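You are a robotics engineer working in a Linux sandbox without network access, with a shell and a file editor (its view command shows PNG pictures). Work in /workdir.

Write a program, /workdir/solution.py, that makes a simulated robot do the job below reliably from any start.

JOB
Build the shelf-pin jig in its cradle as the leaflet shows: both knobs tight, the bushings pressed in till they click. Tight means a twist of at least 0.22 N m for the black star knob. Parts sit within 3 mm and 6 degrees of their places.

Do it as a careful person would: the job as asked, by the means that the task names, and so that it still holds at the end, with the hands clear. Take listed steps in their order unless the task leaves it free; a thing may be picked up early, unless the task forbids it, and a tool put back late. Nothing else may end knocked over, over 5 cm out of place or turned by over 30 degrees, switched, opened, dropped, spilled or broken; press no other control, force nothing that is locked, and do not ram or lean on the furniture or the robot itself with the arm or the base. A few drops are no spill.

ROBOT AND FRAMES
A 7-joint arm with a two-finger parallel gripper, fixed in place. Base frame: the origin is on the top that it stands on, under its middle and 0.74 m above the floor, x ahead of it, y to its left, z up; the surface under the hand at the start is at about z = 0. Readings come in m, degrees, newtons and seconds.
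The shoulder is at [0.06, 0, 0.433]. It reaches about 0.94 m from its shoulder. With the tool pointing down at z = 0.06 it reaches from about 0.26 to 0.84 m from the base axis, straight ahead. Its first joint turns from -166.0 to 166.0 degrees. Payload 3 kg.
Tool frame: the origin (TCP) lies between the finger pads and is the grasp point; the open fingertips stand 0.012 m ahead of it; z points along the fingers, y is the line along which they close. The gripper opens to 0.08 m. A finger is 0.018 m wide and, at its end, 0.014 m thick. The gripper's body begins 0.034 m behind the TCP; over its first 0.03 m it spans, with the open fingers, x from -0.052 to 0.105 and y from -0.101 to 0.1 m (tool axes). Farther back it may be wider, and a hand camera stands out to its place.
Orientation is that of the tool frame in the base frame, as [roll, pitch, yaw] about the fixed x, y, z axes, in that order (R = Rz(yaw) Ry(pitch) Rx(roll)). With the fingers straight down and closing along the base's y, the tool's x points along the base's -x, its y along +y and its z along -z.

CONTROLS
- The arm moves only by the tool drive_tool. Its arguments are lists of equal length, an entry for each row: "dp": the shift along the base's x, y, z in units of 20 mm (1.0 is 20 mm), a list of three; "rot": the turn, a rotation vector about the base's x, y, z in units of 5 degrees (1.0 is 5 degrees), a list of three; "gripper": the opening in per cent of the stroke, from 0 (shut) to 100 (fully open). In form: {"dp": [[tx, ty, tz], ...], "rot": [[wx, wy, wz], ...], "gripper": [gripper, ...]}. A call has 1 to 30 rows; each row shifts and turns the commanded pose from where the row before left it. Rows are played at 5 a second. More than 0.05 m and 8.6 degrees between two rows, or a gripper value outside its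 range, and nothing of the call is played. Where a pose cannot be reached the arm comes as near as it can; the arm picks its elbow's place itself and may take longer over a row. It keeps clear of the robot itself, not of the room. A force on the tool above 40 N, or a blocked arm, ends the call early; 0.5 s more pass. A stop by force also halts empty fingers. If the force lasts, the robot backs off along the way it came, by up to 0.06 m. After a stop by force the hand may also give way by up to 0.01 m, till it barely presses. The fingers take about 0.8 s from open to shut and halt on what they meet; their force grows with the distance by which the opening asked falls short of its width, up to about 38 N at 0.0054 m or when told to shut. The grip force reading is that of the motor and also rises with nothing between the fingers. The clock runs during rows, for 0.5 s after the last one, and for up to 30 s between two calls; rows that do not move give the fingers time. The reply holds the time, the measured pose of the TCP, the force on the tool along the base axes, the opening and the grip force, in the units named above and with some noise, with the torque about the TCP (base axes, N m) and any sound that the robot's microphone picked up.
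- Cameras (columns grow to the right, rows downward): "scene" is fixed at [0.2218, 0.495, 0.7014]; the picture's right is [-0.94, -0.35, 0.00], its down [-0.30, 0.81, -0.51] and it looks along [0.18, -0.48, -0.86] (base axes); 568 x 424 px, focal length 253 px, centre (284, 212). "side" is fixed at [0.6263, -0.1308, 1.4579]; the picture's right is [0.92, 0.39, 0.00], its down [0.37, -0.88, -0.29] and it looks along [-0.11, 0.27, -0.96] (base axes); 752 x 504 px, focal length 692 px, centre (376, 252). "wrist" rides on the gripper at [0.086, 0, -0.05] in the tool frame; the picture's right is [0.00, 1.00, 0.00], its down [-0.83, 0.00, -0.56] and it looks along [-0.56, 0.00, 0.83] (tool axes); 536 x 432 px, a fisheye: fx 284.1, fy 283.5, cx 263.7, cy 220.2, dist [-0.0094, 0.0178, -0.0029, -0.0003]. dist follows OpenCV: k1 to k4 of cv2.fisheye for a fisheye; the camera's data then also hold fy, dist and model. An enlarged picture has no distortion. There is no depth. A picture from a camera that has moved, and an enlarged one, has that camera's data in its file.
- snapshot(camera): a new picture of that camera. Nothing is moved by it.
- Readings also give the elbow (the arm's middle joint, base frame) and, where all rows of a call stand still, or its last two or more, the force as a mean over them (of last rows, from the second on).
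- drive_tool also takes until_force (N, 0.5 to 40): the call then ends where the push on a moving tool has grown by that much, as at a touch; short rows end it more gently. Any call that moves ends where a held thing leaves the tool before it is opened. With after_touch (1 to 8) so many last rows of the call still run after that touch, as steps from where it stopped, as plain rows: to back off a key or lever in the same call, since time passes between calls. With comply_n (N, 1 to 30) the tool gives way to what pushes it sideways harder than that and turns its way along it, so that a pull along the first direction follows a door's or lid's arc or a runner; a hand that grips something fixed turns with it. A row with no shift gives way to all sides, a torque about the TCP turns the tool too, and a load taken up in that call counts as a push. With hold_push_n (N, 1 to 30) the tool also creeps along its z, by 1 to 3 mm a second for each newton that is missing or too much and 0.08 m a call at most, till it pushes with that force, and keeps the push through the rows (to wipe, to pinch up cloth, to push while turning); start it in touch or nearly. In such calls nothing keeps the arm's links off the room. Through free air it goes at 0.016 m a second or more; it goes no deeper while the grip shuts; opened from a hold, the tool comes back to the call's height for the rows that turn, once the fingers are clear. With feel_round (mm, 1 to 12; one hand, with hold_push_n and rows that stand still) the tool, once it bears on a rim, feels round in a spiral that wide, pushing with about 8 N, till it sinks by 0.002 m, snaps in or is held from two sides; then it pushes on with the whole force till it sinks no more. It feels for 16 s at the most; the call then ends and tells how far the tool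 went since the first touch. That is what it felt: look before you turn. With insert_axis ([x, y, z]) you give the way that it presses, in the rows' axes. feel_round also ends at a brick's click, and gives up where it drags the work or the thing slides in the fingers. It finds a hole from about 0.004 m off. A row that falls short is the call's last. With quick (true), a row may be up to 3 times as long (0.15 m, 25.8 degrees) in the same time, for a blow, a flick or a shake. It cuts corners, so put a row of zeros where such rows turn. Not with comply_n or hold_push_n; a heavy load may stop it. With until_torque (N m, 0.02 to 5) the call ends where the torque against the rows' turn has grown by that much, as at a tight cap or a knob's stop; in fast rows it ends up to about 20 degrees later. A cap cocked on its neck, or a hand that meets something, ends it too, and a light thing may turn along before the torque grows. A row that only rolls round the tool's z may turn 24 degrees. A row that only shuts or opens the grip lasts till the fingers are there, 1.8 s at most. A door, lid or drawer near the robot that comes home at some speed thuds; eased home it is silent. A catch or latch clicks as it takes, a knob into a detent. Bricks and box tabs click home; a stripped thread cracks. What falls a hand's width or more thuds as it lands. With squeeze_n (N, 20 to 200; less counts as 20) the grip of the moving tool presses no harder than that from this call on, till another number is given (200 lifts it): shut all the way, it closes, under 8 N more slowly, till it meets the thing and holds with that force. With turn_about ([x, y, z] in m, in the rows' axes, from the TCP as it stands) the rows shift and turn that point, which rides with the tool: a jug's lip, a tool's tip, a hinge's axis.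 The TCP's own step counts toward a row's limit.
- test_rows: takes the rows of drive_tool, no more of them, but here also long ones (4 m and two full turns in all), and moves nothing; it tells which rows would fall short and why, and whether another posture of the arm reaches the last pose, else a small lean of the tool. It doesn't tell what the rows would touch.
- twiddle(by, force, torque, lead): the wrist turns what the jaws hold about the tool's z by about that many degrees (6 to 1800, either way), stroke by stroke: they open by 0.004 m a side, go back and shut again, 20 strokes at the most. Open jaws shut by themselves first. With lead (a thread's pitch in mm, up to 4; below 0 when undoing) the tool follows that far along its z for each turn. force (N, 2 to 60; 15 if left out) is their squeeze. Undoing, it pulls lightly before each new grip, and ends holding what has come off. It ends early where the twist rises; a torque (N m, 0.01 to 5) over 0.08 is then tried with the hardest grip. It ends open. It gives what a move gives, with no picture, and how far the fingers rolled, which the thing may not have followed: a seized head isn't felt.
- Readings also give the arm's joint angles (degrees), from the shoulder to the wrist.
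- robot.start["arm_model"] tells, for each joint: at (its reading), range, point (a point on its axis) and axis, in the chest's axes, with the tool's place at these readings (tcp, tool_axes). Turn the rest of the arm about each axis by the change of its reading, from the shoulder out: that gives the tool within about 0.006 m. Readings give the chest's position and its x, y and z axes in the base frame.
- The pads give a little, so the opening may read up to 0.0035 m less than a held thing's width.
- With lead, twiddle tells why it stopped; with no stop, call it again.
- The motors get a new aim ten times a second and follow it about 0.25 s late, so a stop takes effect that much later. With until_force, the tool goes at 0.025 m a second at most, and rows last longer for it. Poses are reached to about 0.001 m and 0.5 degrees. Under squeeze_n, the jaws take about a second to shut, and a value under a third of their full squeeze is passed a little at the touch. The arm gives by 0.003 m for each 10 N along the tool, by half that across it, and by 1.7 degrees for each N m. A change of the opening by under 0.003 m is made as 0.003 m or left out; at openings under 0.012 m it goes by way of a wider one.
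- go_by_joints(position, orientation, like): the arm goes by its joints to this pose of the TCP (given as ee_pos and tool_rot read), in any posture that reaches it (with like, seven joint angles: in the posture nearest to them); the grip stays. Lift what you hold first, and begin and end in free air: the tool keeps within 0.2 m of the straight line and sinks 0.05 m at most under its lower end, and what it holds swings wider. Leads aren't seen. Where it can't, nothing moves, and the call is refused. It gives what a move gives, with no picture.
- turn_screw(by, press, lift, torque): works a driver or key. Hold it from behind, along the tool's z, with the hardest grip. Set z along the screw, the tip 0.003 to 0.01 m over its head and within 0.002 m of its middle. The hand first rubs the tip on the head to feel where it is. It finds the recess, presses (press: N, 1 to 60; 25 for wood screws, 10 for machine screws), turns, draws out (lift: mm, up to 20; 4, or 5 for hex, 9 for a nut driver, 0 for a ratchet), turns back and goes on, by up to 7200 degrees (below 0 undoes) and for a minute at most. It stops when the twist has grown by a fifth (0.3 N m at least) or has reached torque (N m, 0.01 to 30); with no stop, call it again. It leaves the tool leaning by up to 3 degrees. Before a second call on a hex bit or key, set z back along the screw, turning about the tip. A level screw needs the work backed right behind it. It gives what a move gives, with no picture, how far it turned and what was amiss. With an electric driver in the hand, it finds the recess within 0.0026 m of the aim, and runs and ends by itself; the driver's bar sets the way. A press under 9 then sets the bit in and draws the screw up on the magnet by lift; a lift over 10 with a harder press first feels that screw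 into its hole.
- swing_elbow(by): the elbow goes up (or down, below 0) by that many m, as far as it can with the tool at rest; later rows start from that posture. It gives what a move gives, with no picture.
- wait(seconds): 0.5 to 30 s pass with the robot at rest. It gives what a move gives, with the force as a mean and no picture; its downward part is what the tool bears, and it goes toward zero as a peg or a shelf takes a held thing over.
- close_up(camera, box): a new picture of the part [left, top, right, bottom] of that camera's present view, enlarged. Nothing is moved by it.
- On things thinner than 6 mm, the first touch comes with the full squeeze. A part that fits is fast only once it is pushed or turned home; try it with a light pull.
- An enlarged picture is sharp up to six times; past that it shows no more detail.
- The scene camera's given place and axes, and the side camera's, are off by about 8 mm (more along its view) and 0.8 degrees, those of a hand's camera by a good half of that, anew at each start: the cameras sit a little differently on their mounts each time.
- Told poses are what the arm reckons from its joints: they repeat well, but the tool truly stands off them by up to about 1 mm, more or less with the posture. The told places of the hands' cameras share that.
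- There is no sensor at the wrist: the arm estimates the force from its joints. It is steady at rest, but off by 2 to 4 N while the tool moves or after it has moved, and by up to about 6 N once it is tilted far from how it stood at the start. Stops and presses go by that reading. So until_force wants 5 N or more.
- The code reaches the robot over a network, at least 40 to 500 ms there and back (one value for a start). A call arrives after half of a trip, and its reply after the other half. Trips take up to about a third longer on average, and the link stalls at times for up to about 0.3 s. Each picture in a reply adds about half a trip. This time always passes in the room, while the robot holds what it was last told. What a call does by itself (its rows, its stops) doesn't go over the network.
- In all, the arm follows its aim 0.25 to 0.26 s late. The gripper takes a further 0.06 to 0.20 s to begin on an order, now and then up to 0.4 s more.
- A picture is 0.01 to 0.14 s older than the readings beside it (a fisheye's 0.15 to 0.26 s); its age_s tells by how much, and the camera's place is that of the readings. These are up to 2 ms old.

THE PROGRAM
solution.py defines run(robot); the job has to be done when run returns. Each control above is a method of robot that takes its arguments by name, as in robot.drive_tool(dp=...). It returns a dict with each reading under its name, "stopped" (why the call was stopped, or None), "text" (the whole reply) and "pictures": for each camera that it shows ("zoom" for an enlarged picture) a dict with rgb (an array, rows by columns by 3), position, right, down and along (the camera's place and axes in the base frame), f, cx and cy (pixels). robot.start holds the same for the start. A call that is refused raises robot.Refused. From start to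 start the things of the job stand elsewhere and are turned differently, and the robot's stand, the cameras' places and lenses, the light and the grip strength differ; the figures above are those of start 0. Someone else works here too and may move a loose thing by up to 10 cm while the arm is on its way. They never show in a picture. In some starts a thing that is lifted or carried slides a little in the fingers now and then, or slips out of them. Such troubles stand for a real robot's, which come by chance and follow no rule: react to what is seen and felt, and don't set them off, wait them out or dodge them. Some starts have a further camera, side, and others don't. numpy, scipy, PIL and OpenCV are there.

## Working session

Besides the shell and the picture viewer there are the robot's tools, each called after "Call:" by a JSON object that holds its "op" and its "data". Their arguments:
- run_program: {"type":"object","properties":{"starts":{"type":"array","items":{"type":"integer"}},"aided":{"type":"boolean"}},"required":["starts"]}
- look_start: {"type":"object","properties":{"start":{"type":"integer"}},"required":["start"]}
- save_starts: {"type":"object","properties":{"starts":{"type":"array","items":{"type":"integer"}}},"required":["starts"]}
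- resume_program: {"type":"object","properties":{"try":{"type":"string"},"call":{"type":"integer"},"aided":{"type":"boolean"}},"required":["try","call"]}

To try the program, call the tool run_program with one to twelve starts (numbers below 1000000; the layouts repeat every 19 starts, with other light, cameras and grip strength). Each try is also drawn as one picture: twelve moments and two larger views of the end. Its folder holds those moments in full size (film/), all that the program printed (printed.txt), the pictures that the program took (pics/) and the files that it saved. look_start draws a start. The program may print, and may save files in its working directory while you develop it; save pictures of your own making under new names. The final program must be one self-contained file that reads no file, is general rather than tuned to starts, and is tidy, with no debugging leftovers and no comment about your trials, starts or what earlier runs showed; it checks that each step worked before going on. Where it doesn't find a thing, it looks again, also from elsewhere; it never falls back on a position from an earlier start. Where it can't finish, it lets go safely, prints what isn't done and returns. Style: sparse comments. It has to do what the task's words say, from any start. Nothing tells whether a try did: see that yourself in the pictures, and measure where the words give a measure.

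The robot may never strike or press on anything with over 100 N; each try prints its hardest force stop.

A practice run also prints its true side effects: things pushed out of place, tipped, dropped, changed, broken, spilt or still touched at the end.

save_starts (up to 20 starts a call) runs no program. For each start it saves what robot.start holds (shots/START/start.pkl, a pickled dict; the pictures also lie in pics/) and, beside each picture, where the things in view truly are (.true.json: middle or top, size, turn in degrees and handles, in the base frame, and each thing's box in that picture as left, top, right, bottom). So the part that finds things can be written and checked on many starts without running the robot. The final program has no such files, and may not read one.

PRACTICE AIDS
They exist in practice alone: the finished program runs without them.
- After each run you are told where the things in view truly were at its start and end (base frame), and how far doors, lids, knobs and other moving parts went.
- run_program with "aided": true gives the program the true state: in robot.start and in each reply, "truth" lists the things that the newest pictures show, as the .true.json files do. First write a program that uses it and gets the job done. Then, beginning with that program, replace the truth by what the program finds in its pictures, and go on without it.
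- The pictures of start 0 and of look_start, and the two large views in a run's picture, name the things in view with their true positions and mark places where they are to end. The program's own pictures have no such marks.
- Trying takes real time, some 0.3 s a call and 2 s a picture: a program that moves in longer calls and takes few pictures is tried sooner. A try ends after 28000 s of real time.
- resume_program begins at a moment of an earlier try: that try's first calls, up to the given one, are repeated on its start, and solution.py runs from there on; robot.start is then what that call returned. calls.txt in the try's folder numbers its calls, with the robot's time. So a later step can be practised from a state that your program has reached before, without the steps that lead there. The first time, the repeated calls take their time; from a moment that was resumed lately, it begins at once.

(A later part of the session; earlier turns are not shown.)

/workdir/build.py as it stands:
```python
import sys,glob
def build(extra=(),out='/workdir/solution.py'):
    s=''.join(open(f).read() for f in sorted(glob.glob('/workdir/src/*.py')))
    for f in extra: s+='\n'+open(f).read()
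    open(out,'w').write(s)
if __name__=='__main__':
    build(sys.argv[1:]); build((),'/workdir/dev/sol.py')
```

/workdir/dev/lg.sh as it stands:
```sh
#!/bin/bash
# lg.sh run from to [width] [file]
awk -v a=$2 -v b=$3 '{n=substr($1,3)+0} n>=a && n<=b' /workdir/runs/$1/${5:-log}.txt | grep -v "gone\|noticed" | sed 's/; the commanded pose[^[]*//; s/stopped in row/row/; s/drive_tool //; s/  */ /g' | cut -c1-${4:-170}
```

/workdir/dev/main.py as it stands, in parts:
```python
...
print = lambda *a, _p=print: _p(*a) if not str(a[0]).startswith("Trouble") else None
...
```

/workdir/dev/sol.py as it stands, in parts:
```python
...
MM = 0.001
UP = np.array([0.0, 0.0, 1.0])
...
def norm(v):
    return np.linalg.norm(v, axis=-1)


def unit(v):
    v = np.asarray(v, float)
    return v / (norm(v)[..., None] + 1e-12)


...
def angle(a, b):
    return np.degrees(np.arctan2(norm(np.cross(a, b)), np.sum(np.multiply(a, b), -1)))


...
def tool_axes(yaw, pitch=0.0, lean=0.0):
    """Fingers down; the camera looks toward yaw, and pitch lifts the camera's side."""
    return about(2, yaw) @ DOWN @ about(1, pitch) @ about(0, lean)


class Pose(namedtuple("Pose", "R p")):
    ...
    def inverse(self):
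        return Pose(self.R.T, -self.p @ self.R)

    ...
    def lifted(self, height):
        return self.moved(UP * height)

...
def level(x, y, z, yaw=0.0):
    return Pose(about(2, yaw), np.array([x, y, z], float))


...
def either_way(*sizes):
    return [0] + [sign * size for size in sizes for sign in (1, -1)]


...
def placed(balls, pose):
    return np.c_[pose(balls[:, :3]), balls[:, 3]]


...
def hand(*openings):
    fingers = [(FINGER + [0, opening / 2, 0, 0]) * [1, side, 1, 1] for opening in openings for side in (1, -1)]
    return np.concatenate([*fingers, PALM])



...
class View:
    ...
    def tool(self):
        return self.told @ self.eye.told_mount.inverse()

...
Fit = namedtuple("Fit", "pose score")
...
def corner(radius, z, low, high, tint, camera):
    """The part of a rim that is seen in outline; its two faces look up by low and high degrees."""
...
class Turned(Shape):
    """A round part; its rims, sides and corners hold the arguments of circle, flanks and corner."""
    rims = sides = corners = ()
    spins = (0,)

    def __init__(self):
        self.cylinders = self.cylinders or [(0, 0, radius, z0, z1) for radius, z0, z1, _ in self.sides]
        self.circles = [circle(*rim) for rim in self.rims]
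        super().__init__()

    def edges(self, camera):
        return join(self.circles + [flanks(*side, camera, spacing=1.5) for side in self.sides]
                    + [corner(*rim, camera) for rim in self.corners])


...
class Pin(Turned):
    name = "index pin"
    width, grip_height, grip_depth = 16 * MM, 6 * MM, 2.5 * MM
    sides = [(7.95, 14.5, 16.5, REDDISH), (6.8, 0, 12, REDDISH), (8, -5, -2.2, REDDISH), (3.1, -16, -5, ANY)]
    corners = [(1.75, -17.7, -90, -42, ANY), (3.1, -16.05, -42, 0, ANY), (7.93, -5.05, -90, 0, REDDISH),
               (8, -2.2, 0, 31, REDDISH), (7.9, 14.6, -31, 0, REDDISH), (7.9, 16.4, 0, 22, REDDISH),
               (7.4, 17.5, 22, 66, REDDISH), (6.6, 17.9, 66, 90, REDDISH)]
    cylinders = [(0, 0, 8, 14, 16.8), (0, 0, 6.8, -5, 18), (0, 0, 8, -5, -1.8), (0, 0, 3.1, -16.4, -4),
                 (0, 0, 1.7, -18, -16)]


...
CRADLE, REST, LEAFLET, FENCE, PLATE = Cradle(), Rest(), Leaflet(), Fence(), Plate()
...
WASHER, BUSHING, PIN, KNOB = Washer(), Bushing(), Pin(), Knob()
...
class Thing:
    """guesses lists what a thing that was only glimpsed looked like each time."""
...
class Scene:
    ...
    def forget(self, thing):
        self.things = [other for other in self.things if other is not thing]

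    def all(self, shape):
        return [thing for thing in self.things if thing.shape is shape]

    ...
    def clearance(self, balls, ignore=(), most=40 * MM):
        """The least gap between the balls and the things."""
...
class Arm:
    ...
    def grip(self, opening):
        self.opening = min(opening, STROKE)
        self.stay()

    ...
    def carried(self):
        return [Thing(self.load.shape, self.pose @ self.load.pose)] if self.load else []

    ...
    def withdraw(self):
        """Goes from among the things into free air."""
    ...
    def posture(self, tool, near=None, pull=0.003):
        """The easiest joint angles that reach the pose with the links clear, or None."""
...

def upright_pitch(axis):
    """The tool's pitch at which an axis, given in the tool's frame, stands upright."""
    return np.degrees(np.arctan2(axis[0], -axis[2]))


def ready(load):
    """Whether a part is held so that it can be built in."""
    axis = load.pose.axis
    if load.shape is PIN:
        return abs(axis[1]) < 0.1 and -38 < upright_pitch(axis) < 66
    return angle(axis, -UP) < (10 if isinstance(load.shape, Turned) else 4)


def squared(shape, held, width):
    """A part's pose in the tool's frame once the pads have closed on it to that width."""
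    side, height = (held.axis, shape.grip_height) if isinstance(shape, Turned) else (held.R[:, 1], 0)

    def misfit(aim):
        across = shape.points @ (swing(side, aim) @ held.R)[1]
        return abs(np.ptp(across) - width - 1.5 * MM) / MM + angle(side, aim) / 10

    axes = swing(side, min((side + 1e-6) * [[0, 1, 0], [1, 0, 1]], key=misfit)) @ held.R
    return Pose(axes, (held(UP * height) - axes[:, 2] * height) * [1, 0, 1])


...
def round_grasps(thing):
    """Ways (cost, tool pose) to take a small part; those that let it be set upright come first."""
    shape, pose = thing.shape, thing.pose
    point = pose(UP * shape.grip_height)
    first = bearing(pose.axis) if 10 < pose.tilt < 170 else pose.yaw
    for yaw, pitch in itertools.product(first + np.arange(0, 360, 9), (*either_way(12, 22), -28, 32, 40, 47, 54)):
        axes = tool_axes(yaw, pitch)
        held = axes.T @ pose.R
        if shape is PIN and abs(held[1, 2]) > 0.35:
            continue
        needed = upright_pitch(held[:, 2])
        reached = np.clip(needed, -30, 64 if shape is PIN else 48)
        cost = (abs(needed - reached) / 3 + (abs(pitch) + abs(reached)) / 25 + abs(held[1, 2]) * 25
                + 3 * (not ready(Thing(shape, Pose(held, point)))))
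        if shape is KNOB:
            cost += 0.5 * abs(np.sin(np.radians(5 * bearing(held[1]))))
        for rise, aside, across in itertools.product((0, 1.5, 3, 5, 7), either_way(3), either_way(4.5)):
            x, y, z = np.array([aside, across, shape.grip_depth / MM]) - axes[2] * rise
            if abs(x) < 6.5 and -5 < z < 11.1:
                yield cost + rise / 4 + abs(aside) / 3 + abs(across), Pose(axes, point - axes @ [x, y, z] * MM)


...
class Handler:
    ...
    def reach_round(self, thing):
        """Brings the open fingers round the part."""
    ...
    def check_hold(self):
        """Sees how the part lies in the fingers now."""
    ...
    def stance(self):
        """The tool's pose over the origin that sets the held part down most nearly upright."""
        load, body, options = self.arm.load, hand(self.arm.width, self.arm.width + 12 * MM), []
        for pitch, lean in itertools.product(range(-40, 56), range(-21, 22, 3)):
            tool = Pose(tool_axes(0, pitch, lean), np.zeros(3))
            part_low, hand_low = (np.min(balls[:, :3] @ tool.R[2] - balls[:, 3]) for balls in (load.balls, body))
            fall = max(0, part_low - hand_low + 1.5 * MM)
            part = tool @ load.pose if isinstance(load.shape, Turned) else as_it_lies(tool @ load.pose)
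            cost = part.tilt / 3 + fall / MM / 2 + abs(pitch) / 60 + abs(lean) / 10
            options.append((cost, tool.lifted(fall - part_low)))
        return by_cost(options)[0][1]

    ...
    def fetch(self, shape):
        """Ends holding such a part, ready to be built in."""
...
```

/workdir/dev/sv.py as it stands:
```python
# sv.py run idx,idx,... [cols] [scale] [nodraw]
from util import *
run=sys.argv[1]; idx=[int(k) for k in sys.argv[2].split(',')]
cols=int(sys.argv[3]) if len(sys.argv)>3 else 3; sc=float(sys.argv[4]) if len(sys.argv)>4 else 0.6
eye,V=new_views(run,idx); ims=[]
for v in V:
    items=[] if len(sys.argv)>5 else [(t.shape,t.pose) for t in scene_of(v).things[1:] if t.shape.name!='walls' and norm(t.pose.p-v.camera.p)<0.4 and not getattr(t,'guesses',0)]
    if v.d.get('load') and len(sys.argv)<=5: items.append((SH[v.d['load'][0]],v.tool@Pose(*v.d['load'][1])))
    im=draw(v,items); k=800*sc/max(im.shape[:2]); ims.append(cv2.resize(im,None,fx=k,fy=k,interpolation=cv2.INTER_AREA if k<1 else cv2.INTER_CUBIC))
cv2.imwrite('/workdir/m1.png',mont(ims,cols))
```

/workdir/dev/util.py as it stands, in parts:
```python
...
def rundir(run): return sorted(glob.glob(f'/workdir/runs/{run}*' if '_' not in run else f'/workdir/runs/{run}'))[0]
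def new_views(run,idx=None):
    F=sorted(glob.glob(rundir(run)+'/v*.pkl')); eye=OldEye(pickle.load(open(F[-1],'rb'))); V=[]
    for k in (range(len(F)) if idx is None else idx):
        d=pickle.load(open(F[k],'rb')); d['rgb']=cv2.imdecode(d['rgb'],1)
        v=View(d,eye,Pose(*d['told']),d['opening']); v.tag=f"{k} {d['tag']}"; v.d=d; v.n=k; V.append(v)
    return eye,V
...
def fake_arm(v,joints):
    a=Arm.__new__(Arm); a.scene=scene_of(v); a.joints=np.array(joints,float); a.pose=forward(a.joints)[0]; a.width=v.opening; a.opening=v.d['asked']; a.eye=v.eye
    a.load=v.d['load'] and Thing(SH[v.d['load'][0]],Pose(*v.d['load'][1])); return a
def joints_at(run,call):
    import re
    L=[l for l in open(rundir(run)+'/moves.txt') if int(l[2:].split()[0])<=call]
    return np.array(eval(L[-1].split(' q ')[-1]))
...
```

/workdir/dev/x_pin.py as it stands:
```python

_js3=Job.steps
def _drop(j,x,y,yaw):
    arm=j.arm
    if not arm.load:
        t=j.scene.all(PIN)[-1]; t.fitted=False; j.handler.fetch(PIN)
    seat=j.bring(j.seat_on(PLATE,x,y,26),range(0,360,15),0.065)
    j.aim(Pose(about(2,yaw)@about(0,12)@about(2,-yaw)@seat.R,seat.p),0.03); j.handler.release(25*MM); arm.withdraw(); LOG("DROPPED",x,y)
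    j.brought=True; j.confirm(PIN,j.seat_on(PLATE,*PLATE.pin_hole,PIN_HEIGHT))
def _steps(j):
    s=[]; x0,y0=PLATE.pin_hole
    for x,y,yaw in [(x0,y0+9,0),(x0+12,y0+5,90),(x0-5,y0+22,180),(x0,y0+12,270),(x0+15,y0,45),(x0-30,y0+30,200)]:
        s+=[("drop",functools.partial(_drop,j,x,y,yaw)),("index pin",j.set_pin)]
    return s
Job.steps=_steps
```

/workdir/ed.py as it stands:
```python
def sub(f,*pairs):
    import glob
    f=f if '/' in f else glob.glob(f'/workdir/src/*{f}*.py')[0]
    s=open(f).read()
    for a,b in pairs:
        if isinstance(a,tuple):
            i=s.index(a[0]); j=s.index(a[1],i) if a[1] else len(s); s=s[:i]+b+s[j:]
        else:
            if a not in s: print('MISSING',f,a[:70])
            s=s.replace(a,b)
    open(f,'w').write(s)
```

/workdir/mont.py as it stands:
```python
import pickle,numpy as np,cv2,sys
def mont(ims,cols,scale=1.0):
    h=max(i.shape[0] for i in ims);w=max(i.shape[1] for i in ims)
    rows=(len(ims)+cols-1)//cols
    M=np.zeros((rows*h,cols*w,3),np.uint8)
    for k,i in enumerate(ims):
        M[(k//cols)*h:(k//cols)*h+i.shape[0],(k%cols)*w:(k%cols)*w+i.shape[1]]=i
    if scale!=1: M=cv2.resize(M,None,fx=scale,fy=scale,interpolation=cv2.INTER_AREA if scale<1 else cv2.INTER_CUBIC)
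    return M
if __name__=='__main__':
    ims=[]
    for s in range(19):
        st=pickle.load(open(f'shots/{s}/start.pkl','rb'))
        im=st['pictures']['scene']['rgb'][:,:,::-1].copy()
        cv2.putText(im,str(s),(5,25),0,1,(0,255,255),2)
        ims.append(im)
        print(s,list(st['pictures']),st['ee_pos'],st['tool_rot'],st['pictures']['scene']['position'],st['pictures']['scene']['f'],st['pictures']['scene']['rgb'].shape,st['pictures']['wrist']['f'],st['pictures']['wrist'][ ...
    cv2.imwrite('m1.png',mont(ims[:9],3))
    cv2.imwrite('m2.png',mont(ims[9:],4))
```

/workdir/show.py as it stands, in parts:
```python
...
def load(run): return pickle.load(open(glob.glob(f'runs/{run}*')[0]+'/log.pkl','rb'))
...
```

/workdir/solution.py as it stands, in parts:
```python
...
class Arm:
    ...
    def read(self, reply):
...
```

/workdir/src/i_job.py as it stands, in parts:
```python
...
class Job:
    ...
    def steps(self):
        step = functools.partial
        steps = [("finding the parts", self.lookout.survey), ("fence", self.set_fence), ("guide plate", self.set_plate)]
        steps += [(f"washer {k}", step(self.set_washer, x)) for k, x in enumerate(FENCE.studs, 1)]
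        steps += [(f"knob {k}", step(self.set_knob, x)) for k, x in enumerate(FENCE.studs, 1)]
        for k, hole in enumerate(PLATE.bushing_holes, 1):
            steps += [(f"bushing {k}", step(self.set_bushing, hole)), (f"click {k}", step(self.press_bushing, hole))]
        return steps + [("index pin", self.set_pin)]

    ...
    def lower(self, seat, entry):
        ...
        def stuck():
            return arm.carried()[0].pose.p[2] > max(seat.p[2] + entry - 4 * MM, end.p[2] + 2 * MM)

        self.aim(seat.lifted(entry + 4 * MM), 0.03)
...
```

```bash
cd /workdir; dev/lg.sh 032_start33 380 9999 135 | grep "target\|lowered\|felt\|DONE ind\|TROU\|DROPP\|drag\|Error\|bring" | cut -d' ' -f1,3- | sed 's/index pin//; s/ tool \[[^]]*\]/ T/' | cut -c1-80| head -40; cd dev; cat > t27.py <<'E'
from util import *
for run in sorted(glob.glob('/workdir/runs/02[57]_*')):
    run=run.split('/')[-1]; n=len(glob.glob(rundir(run)+'/v*.pkl'))
    eye,(v,)=new_views(run,[n-1]); arm=fake_arm(v,joints_at(run,9999)); sc=arm.scene
    sc.things=[t for t in sc.things if t.shape is not PIN]; pl=sc.all(PLATE)[0]; seat=pl.pose@level(*np.array([*PLATE.pin_hole,11])*MM); out=[]
    for pitch in (-45,-36,55,62,68,75,80):
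        k=0
        for yaw in range(0,360,15):
            ax=tool_axes(yaw,pitch); tool=Pose(ax,seat(UP*6*MM)-np.sign(pitch)*8*MM*unit(ax[:,2]*[1,1,0])*np.sign(pitch)); b=placed(hand(0.014,0.022),tool)
            if sc.clearance(b,[pl])>2*MM and np.min(b[:,2]-b[:,3])>2*MM and (j:=arm.posture(tool)) is not None and arm.posture(tool.lifted(0.074),j,1) is not None: k+=1
        out.append(k)
    print(run[4:],out,end='; ')
E
python3 t27.py
```

```text
[c385 v84] bring [195.85 403.26 73.68] yaw 36.09 tilt 129.4@35 [ 81.3 20.4 -1.1 
[c391 v87] target [-0.75 -1.41 0. ] 0.2763
[c394 v87] felt [-3.17 1.27 12.33]
[c395 v87] felt [-10.79 1.98 1.23]
[c395 v87] lowered [-10.79 1.98 1.23]
[c409 v91] TROUBLE the  does not sit right
[c539 v122] bring [200.01 404.75 70.99] yaw 47.62 tilt 117.7@47 [ 91.7 24. -8.7 
[c545 v125] TROUBLE the  has turned in the fingers
[c591 v132] bring [198.11 403.94 71.51] yaw 40.55 tilt 119.7@40 [ 91.3 23.6 -7.1
[c597 v135] TROUBLE the  has turned in the fingers
[c638 v142] bring [196.34 404.75 73.78] yaw 29.09 tilt 129.1@33 [ 83.4 20.7 -2.7
[c644 v145] TROUBLE the  has turned in the fingers
[c695 v156] bring [198.46 403.55 70.23] yaw 41.95 tilt 119.6@45 [ 90.3 23.4 -7.6
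[c701 v159] TROUBLE the  has turned in the fingers
[c739 v166] bring [205.55 410.11 72.17] yaw 122.09 tilt 179.4 [ 27.6 26. 34.6 14
[c745 v169] target [ 0.83 -2.82 0.25] 0.7425
[c748 v169] lowered [ 0.17 -0.09 0.53]
[c760 v173] DONE 
[c782 v179] bring [211.18 398.67 91.06] yaw 115.72 tilt 179.1 [ 31.7 19.4 31.2 1
[c786 v179] DROPPED 92 -12
[c856 v196] bring [198.79 403.29 71.6 ] yaw 47.04 tilt 117.8@46 [ 93.5 23.9 -9.8
[c862 v199] target [ 0.08 -2.76 0. ] 0.5496
[c865 v199] lowered [-0.05 0.67 1.52]
[c880 v203] DONE 
[c894 v209] TROUBLE the  is not where it was
[c908 v215] TROUBLE the  is not where it was
[c1051 v274] TROUBLE the  is not where it was
[c1065 v280] TROUBLE the  is not where it was
[c1139 v312] TROUBLE the  is not where it was
[c1153 v318] TROUBLE the  is not where it was
[c1167 v324] TROUBLE the  is not where it was
[c1289 v373] TROUBLE no  was found
start10 [1, 1, 1, 1, 1, 1, 1]; start11 [0, 1, 0, 0, 0, 0, 0]; start12 [1, 1, 1, 1, 1, 1, 1]; start13 [7, 7, 5, 5, 5, 5, 4]; start18 [0, 0, 0, 0, 0, 0, 0]; start3 [1, 1, 1, 1, 1, 1, 1]; start4 [1, 1, 1, 2, 2, 2, 2]; start9 [0, 0, 0, 0, 0, 0, 0]; start13 [1, 1, 1, 1, 1, 1, 1]; start18 [0, 0, 0, 0, 0, 0, 0]; start24 [0, 0, 0, 0, 0, 0, 0]; start25 [2, 1, 2, 2, 1, 0, 0]; start26 [0, 0, 0, 0, 0, 0, 0]; start27 [1, 1, 1, 0, 0, 0, 0]; start33 [1, 1, 1, 1, 0, 0, 0]; start34 [0, 0, 0, 0, 0, 0, 0]; start35 [0, 0, 0, 0, 0, 0, 0]; start36 [2, 2, 1, 1, 0, 0, 0]; 
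```

```bash
cd /workdir; dev/lg.sh 032_start33 527 866 135 | grep "gripped\|in hand" | cut -d' ' -f1,3- | sed 's/yaw [-0-9.]* //' | cut -c1-70 | paste - - ; cd dev; python3 sv.py 032_start33 121,123,124,86,198,197 6 0.4 n
```

```text
[c532 v121] gripped 14 [-2.56 0.28 9.87] tilt 117.4@0	[c536 v122] in hand [-2.72 0.15 9.84] tilt 117.7@0 score 0.64 [ 0.89 0
[c545 v125] in hand [-3.89 0.7 7.46] tilt 106.7@-2 score 0.73 [ 0.96 -	[c579 v131] gripped 13.2 [-1.54 0.51 11.6 ] tilt 118.4@-0
[c583 v132] in hand [-1.86 -0.12 11.88] tilt 119.7@0 score 0.70 [ 0.87	[c597 v135] in hand [-2.62 0.84 9.5 ] tilt 109.6@-4 score 0.71 [ 0.94 
[c631 v141] gripped 13.1 [-2.8 -0.45 12.41] tilt 118.5@-0	[c635 v142] in hand [-1.04 0.4 14.19] tilt 129.1@-2 score 0.61 [ 0.77 
[c644 v145] in hand [-1.97 1.99 16.13] tilt 132.1@-11 score 0.66 [ 0.7	[c685 v155] gripped 12.5 [ 1.85 -0.56 11.48] tilt 118.3@0
[c689 v156] in hand [-0.76 0.18 11.25] tilt 119.6@-2 score 0.63 [ 0.87	[c701 v159] in hand [-1.16 1.19 8.71] tilt 110.4@-5 score 0.70 [ 0.93 
[c732 v165] gripped 14.5 [0.64 0.08 8.65] tilt 179.9	[c736 v166] in hand [ 0.25 -0.25 8.17] tilt 179.4 score 0.49 [-0.01 -0
[c745 v169] in hand [ 0.26 -0.13 8.12] tilt 179.4 score 0.60 [-0.01 -0	[c776 v178] gripped 13.4 [-1.09 0.32 11.77] tilt 172.4@1
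[c780 v179] in hand [ 0.08 -0.06 12.06] tilt 179.1 score 0.52 [-0.01 0	[c811 v188] gripped 14.4 [-3.54 0.17 7.18] tilt 90.6@-9
[c815 v189] in hand [-2.65 -0.32 6.82] tilt 90.5@-2 score 0.50 [ 1. -0	[c845 v195] gripped 13.4 [-2.27 -0.1 11.7 ] tilt 117.6@0
[c849 v196] in hand [-2.36 -0.15 11.81] tilt 117.8@1 score 0.64 [ 0.88	[c862 v199] in hand [-1.7 0.1 12.15] tilt 120.1@-1 score 0.60 [ 0.87 -
```

View /workdir/m1.png

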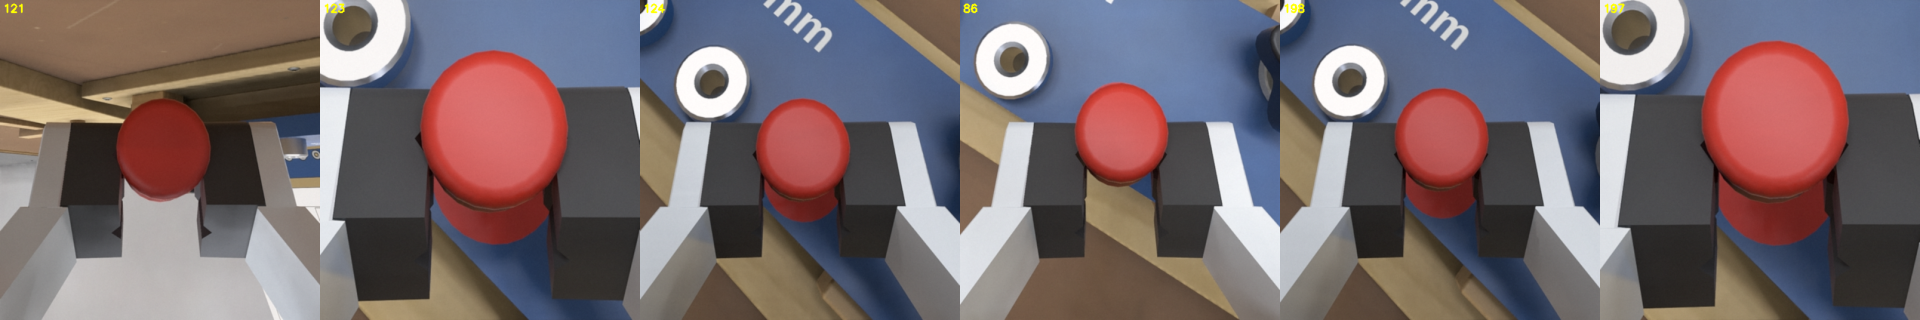

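```bash
cd /workdir; python3 - <<'E'
from ed import sub
sub('h_handling',(('def upright_pitch','def squared'),'''def ready(load):
    """Whether a part is held so that it can be built in."""
    return angle(load.pose.axis, -UP) < (10 if isinstance(load.shape, Turned) else 4)


'''),
('(*either_way(12, 22), -28, 32, 40, 47, 54)','(*either_way(12, 22), -29, 32, 40, 47, 52)'),
('''        needed = upright_pitch(held[:, 2])
        reached = np.clip(needed, -30, 64 if shape is PIN else 48)
        cost = (abs(needed - reached) / 3 +''','''        needed = np.degrees(np.arctan2(held[0, 2], -held[2, 2]))
        reached = np.clip(needed, *shape.standing_pitches)
        cost = (abs(needed - reached) / (1 if shape is PIN else 3) +'''),
('(0, 1.5, 3, 5, 7), either_way(3)','(0, 1.5, 3, 5, 6.5, 8), either_way(3)'),('abs(x) < 6.5 and','abs(x) < 7.2 and'),
('range(-40, 56), range(-21','range(-42, 63), range(-21'))
sub('d_shapes',('''    spins = (0,)
''','''    spins = (0,)
    standing_pitches = (-30, 48)
'''),('''    width, grip_height, grip_depth = 16 * MM, 6 * MM, 2.5 * MM
''','''    width, grip_height, grip_depth = 16 * MM, 6 * MM, 2.5 * MM
    standing_pitches = (-37, 55)
'''),('''hold the arguments of circle, flanks and corner."""''','''hold the arguments of circle, flanks and corner.

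    Within standing_pitches, the hand clears the table as it stands the part up."""'''))
sub('i_job',('''            return arm.carried()[0].pose.p[2] > max(seat.p[2] + entry - 4 * MM, end.p[2] + 2 * MM)
''','''            off = arm.carried()[0].pose.p - seat.p
            return off[2] > max(entry - 4 * MM, end.p[2] - seat.p[2] + 2 * MM) or norm(off[:2]) > 5 * MM
'''))
sub('/workdir/dev/x_pin.py',('j.handler.fetch(PIN)','''global fit; _f=fit; fit=lambda s,p,*a,**k: Fit(p,1); j.handler.reach_round(t); fit=_f; arm.grip(0); j.scene.forget(t); arm.load=Thing(PIN,squared(PIN,arm.pose.inverse()@t.pose,arm.width)); arm.withdraw(); j.handler.check_hold()'''))
E
cd dev; python3 resume.py 027_start33 181 17 /workdir/dev/x_pin.py
```

```text
call 729
```

Call:
{"op": "resume_program", "data": {"try": "027_start33", "call": 728}}

```text
start 33: the program ran to its end; ended at 2257 s after 853 calls; force stops 0; side effects: none; picture: runs/033_start33/film.png
truly, at the start (base frame, m): studded maple fence middle [0.314, 0.499, 0.027], turned -85.0 degrees; blue guide plate middle [0.376, 0.075, 0.016], turned 143.0 degrees; red index pin middle [0.148, 0.439, 0.018], turned -51.0 degrees; white nylon washer middle [0.238, 0.264, 0.029], turned -95.0 degrees; white nylon washer middle [0.293, 0.26, 0.029], turned -95.0 degrees; steel drill bushing middle [0.062, 0.614, 0.011], turned 73.0 degrees; steel drill bushing middle [0.039, 0.789, 0.009], turned -100.0 degrees; steel drill bushing middle [0.263, 0.643, 0.011], turned -82.0 degrees; steel drill bushing middle [0.274, 0.536, 0.011], turned 74.0 degrees; steel drill bushing middle [0.364, 0.684, 0.011], turned -21.0 degrees; black star knob middle [0.384, 0.407, 0.011], turned -98.0 degrees; black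 star knob middle [0.203, 0.459, 0.023], turned 124.0 degrees; jig leaflet middle [0.535, 0.496, 0.133], turned -80.0 degrees; knob holder middle [0.193, 0.268, 0.017], turned -95.0 degrees; plate rest middle [0.269, 0.123, 0.006], turned -85.0 degrees
truly, at the end (base frame, m): studded maple fence middle [0.232, 0.492, 0.039], turned -85.0 degrees; blue guide plate middle [0.215, 0.489, 0.044], turned -85.0 degrees; red index pin middle [0.205, 0.408, 0.055], turned 78.0 degrees; white nylon washer middle [0.221, 0.609, 0.053], turned 1.0 degrees; white nylon washer middle [0.243, 0.375, 0.053], turned -78.0 degrees; steel drill bushing middle [0.199, 0.472, 0.049], turned 100.0 degrees; steel drill bushing middle [0.202, 0.44, 0.049], turned -126.0 degrees; steel drill bushing middle [0.194, 0.536, 0.049], turned -129.0 degrees; steel drill bushing middle [0.191, 0.568, 0.049], turned 83.0 degrees; steel drill bushing middle [0.196, 0.504, 0.049], turned -58.0 degrees; black star knob middle [0.244, 0.375, 0.067], turned 22.0 degrees; black star knob middle [0.221, 0.608, 0.067], turned -136.0 degrees; knob holder middle [0.193, 0.268, 0.017], turned -95.0 degrees; jig leaflet middle [0.535, 0.496, 0.133], turned -80.0 degrees; plate rest middle [0.269, 0.123, 0.006], turned -85.0 degrees; bushing holder middle [0.146, 0.735, 0.009], turned -90.0 degrees
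The jig is built.
```

```bash
cd /workdir; dev/lg.sh 033_start33 0 9999 175 | grep "gripped\|park\|lowered\|felt\|DONE ind\|TROU\|DROPP\|drag\|Error" | cut -d' ' -f1,4- | sed 's/index pin//; s/yaw [-0-9.]* //g; s/park.*\] tilt/park/' | cut -c1-60| paste - - | head -40
```

```text
[c7 DROPPED 80 -8	[c28 drag  [214.35 383.58 58.51] tilt 90.0@-90 [ 9.06 33.81 
[c51 gripped 13.7 [ 1.27 -2.77 10.55] tilt 117.0@20	[c59 park 4.0@-34
[c84 gripped 14.3 [-0.15 0.55 8.35] tilt 179.7	[c99 lowered [-0.48 0.45 0.18]
[c111 DONE 	[c129 DROPPED 92 -12
[c154 TROUBLE the  is not where it was	[c168 TROUBLE the  is not where it was
[c185 gripped 12.6 [-1.33 -0.24 12.42] tilt 121.1@0	[c193 park 0.5
[c221 gripped 14.2 [-2.73 0.15 10.08] tilt 119.2@0	[c232 park 0.7
[c260 gripped 12.4 [-3.16 -0.39 12.79] tilt 142.0@180	[c270 park 1.5
[c294 gripped 14.6 [ 0.27 -0.09 8.55] tilt 179.6	[c309 lowered [ 0.02 -0.36 0.43]
[c321 DONE 	[c339 DROPPED 75 5
[c360 drag  [225.84 445.1 58.33] tilt 91.6@93 [35. 0. 0.] [2	[c382 gripped 12.5 [-2.64 4.24 12.4 ] tilt 141.2@180
[c390 park 1.8	[c414 gripped 14.8 [-0.55 -0.12 8.76] tilt 179.5
[c429 lowered [-0.04 -0.25 0.36]	[c441 DONE 
[c459 DROPPED 80 -5	[c484 gripped 13.2 [-2.72 -2.84 10.05] tilt 139.6@152
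[c491 park 4.7@143	[c515 gripped 14.8 [-0.43 0.07 8.68] tilt 179.5
[c530 lowered [-0.42 -0.39 -0.51]	[c542 DONE 
[c560 DROPPED 95 -17	[c584 drag  [122.3 657.31 8.44] tilt 89.4@7 [-17.5 -30.31 0.
[c601 drag  [111.58 648.59 8.48] tilt 89.3@3 [-17.5 -30.31 0	[c622 TROUBLE the fingers did not get round the part
[c641 gripped 13.4 [-2.13 2.33 11.47] tilt 120.5@-159	[c648 park 22.7@155
[c672 gripped 13.8 [-2.89 -0.49 10.05] tilt 119.7@-0	[c680 park 1.5
[c705 gripped 14.3 [ 0.41 -0.11 8.07] tilt 179.6	[c720 lowered [ 0.25 -0.13 0.69]
[c732 DONE 	[c750 DROPPED 50 13
[c771 drag  [225.7 464.75 58.09] tilt 89.3@111 [ 30.31 -17.5	[c793 gripped 13 [-2.26 -0.06 11.86] tilt 141.6@180
[c801 park 1.8	[c825 gripped 14.8 [-0.23 -0.02 9.12] tilt 179.5
[c840 lowered [ 0.08 -0.2 0.42]	[c852 DONE 
```

```bash
cd /workdir; ls; ls src dev; wc -l src/*.py; cat build.py; cat dev/main.py dev/log.py; grep -n "upset\|turn up" runs/027_start18/log.txt | head
```

```text
build.py
dev
e1.py
ed.py
he0.npy
m1.png
m2.png
m3.png
m4.png
mont.py
ortho.py
pics
runs
shots
show.py
solution.py
src
start0
truth.py
dev:
_res.py
ba.py
e1.py
e2.py
e3.py
kin.py
layouts.py
lg.sh
lib0.py
log.py
m1.py
m2.py
main.py
parts.pkl
resume.py
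sol.py
sum.sh
sv.py
t1.py
t10.py
t11.py
t12.py
t13.py
t14.py
t15.py
t16.py
t17.py
t18.py
t19.py
t2.py
t20.py
t21.py
t22.py
t23.py
t24.py
t25.py
t26.py
t27.py
t3.py
t4.py
t5.py
t6.py
t7.py
t8.py
t9.py
tune.py
util.py
x0.py
x1.py
x_flip.py
x_pin.py
x_probe.py
x_ref.py

src:
a_geometry.py
b_arm_model.py
c_vision.py
d_shapes.py
e_scene.py
e_z_parts.py
f_arm.py
g_survey.py
h_handling.py
i_job.py
   149 src/a_geometry.py
    85 src/b_arm_model.py
   287 src/c_vision.py
   245 src/d_shapes.py
   188 src/e_scene.py
   140 src/e_z_parts.py
   234 src/f_arm.py
   213 src/g_survey.py
   335 src/h_handling.py
   351 src/i_job.py
  2227 total
import sys,glob
def build(extra=(),out='/workdir/solution.py'):
    s=''.join(open(f).read() for f in sorted(glob.glob('/workdir/src/*.py')))
    for f in extra: s+='\n'+open(f).read()
    open(out,'w').write(s)
if __name__=='__main__':
    build(sys.argv[1:]); build((),'/workdir/dev/sol.py')
_run = run
print = lambda *a, _p=print: _p(*a) if not str(a[0]).startswith("Trouble") else None
def run(robot):
    try: _run(Spy(robot))
    except Exception: LOG(_tb.format_exc()); print('EXC')
import pickle as _pk, time as _tm, traceback as _tb
np.set_printoptions(suppress=True, precision=2, linewidth=220)
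_S = dict(n=0, arm=None, tag='', truth=None, t0=_tm.time(), clock=0, calls=0)
def _fmt(a):
    if isinstance(a, Fit): return f"{_fmt(a.pose)} score {a.score:.2f}"
    if isinstance(a, Pose): return f"{np.round(a.p*1000,2)} yaw {a.yaw:.2f} tilt {a.tilt:.1f}" + (f"@{bearing(a.axis):.0f}" if 2 < a.tilt < 178 else "")
    if isinstance(a, Thing): return f"{a.shape.name} {_fmt(a.pose)}"
    if isinstance(a, Shape): return a.name
    if isinstance(a, (float, np.floating)): return f"{a:.4g}"
    if isinstance(a, (list, tuple)): return '[' + '; '.join(map(_fmt, a)) + ']'
    return str(a)
def LOG(*a):
    with open('log.txt', 'a') as f: f.write(f"[c{_S['calls']} {_S['clock']:.0f}s v{_S['n']}] " + ' '.join(map(_fmt, a)) + '\n')
_STD = ('clock','ee_pos','tool_rot','force','wrist_torque','gripper_width','finger_force','joint angles','elbow','chest position','chest axes',"joints allow a turn about the tool's z of",'mean force')
class Spy:
    def __init__(s, r):
        s.r = r; s.start = r.start; s.Refused = r.Refused; _S['truth'] = r.start.get('truth')
    def __getattr__(s, name):
        def call(**k):
            _S['calls'] += 1
            try: r = getattr(s.r, name)(**k)
            except s.r.Refused as e:
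                LOG('REFUSED', name, str(e)[:200], np.round(k.get('like', 0)), np.round(k.get('position', 0), 3)); raise
            _S['clock'] = r.get('clock', _S['clock'])
            if r.get('truth') is not None: _S['truth'] = r['truth']
            if 'ee_pos' in r:
                extra = [l[:260] for l in r['text'].split('\n') if l.split(':')[0] not in _STD and l.strip() and not l.startswith(('truth', 'stop'))]
                opts = {a: b for a, b in k.items() if a not in ('dp', 'rot', 'gripper', 'position', 'orientation', 'like')}
                line = ' '.join(map(_fmt, (name, opts or '', np.array(r['ee_pos']) * 1000, 'F', np.array(r['force']), 'w', r['gripper_width'] * 1000, (r["stopped"] or "")[:200].replace("the force on the tool changed by as much as was asked", "asked"), extra or '')))
                with open('moves.txt', 'a') as f: f.write(f"[c{_S['calls']} {_S['clock']:.0f}s] {line} rot {r['tool_rot']} T {r['wrist_torque']} q {r['joint angles']}\n")
                if extra or r['stopped']: LOG('  ', line)
            elif name == 'test_rows' and 'fall short' in r['text']: LOG('   test_rows', r['text'][:250])
            return r
        return call
_vi = View.__init__
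def _view_init(s, picture, eye, told, opening):
    _vi(s, picture, eye, told, opening)
    if picture is not eye.lens and _S.get('save', True):
        d = dict(picture); d['rgb'] = cv2.imencode('.png', picture['rgb'])[1]
        d.update(told=tuple(told), opening=opening, error=eye.error, gain=eye.gain, mount=tuple(eye.told_mount), tag=_S['tag'], truth=_S['truth'], clock=_S['clock'])
        arm = _S['arm']
        if arm: d.update(calls=_S['calls'], top=arm.scene.walls and arm.scene.walls.shape.top, asked=arm.opening, scene=[(t.shape.name, tuple(t.pose), dict({k: v for k, v in vars(t).items() if isinstance(v, (bool, int, float))}, guesses=[g.name for g in t.guesses])) for t in arm.scene.things], load=arm.load and (arm.load.shape.name, tuple(arm.load.pose)))
        _pk.dump(d, open(f"v{_S['n']:03d}.pkl", 'wb')); s.n = _S['n']; _S['n'] += 1
View.__init__ = _view_init
_ai = Arm.__init__
def _arm_init(s, *a):
    _ai(s, *a); _S['arm'] = s
Arm.__init__ = _arm_init
44:[c177 278s v50] turn up [ 226.85 -403.07   17.31] yaw 149.84 tilt 152.0@150 [  1.1  69.6 -57.4 119.   53.7  61.7 -62.2]
46:[c183 300s v50] upset True
48:[c195 315s v54] DONE upset plate
50:[c208 337s v58] turn up [  22.77 -284.99   17.52] yaw -30.01 tilt 152.0@-30 [-47.9  41.1 -48.7 159.4 113.1  58.3   7.7]
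```

```bash
cd /workdir; python3 build.py dev/log.py dev/main.py; python3 -c "import ast;ast.parse(open('solution.py').read())"; sed -n 44,60p runs/027_start18/log.txt | cut -c1-160; cat dev/sum.sh
```

```text
[c177 278s v50] turn up [ 226.85 -403.07   17.31] yaw 149.84 tilt 152.0@150 [  1.1  69.6 -57.4 119.   53.7  61.7 -62.2]
[c180 285s v50] gripped 57.9
[c183 300s v50] upset True
[c195 315s v54] located guide plate [ 129.99 -346.81    6.88] yaw 150.00 tilt 179.1 score 0.91
[c195 315s v54] DONE upset plate
[c203 325s v58] located guide plate [ 129.93 -346.89    6.96] yaw 149.99 tilt 179.2 score 0.90
[c208 337s v58] turn up [  22.77 -284.99   17.52] yaw -30.01 tilt 152.0@-30 [-47.9  41.1 -48.7 159.4 113.1  58.3   7.7]
[c211 344s v58] gripped 57.9
[c225 370s v62] located guide plate [ 119.88 -342.11    6.58] yaw -29.84 tilt 0.6 score 0.88
[c228 374s v62] grasp guide plate [ 119.88 -342.11    6.58] yaw -29.84 tilt 0.6 tool [ 119.83 -342.17   13.58] yaw 150.16 tilt 179.4 [-81.9  27.3  -1.  158.4  -
[c230 375s v63] last look [ 119.81 -342.      6.54] yaw -29.86 tilt 0.6 score 0.89
[c233 383s v63] gripped 57.9 [ 0.51 -0.59  6.96] yaw -179.94 tilt 180.0
[c237 386s v64] in hand [ 0.75 -0.39  7.12] yaw 179.97 tilt 178.9 score 0.72 [-0.    0.02 -1.  ] 57.9
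[c245 401s v64] bring [394.78  77.96  59.89] yaw 49.79 tilt 178.9 [   5.6   17.8   -0.6  160.6  -36.6    1.4 -188.1]
[c248 403s v65] in hand [ 0.43 -0.4   7.14] yaw 179.93 tilt 179.1 score 0.68 [-0.    0.02 -1.  ] 57.9
[c251 410s v65]   lowered [0.18 0.16 0.7 ]
[c262 420s v69] located guide plate [395.74  78.04  44.28] yaw -129.93 tilt 0.0 score 0.77
#!/bin/bash
# sum.sh runprefix : short summary of each try
for d in /workdir/runs/$1*; do echo "== $(basename $d) $(grep -c DONE $d/log.txt) done"; grep -h "TROUBLE\|Error\|REFUSED\|felt\|passed its limit\|blocked\|thud\|crack" $d/log.txt | cut -c1-${2:-150} | uniq -f3 | head -${3:-12}; done
```

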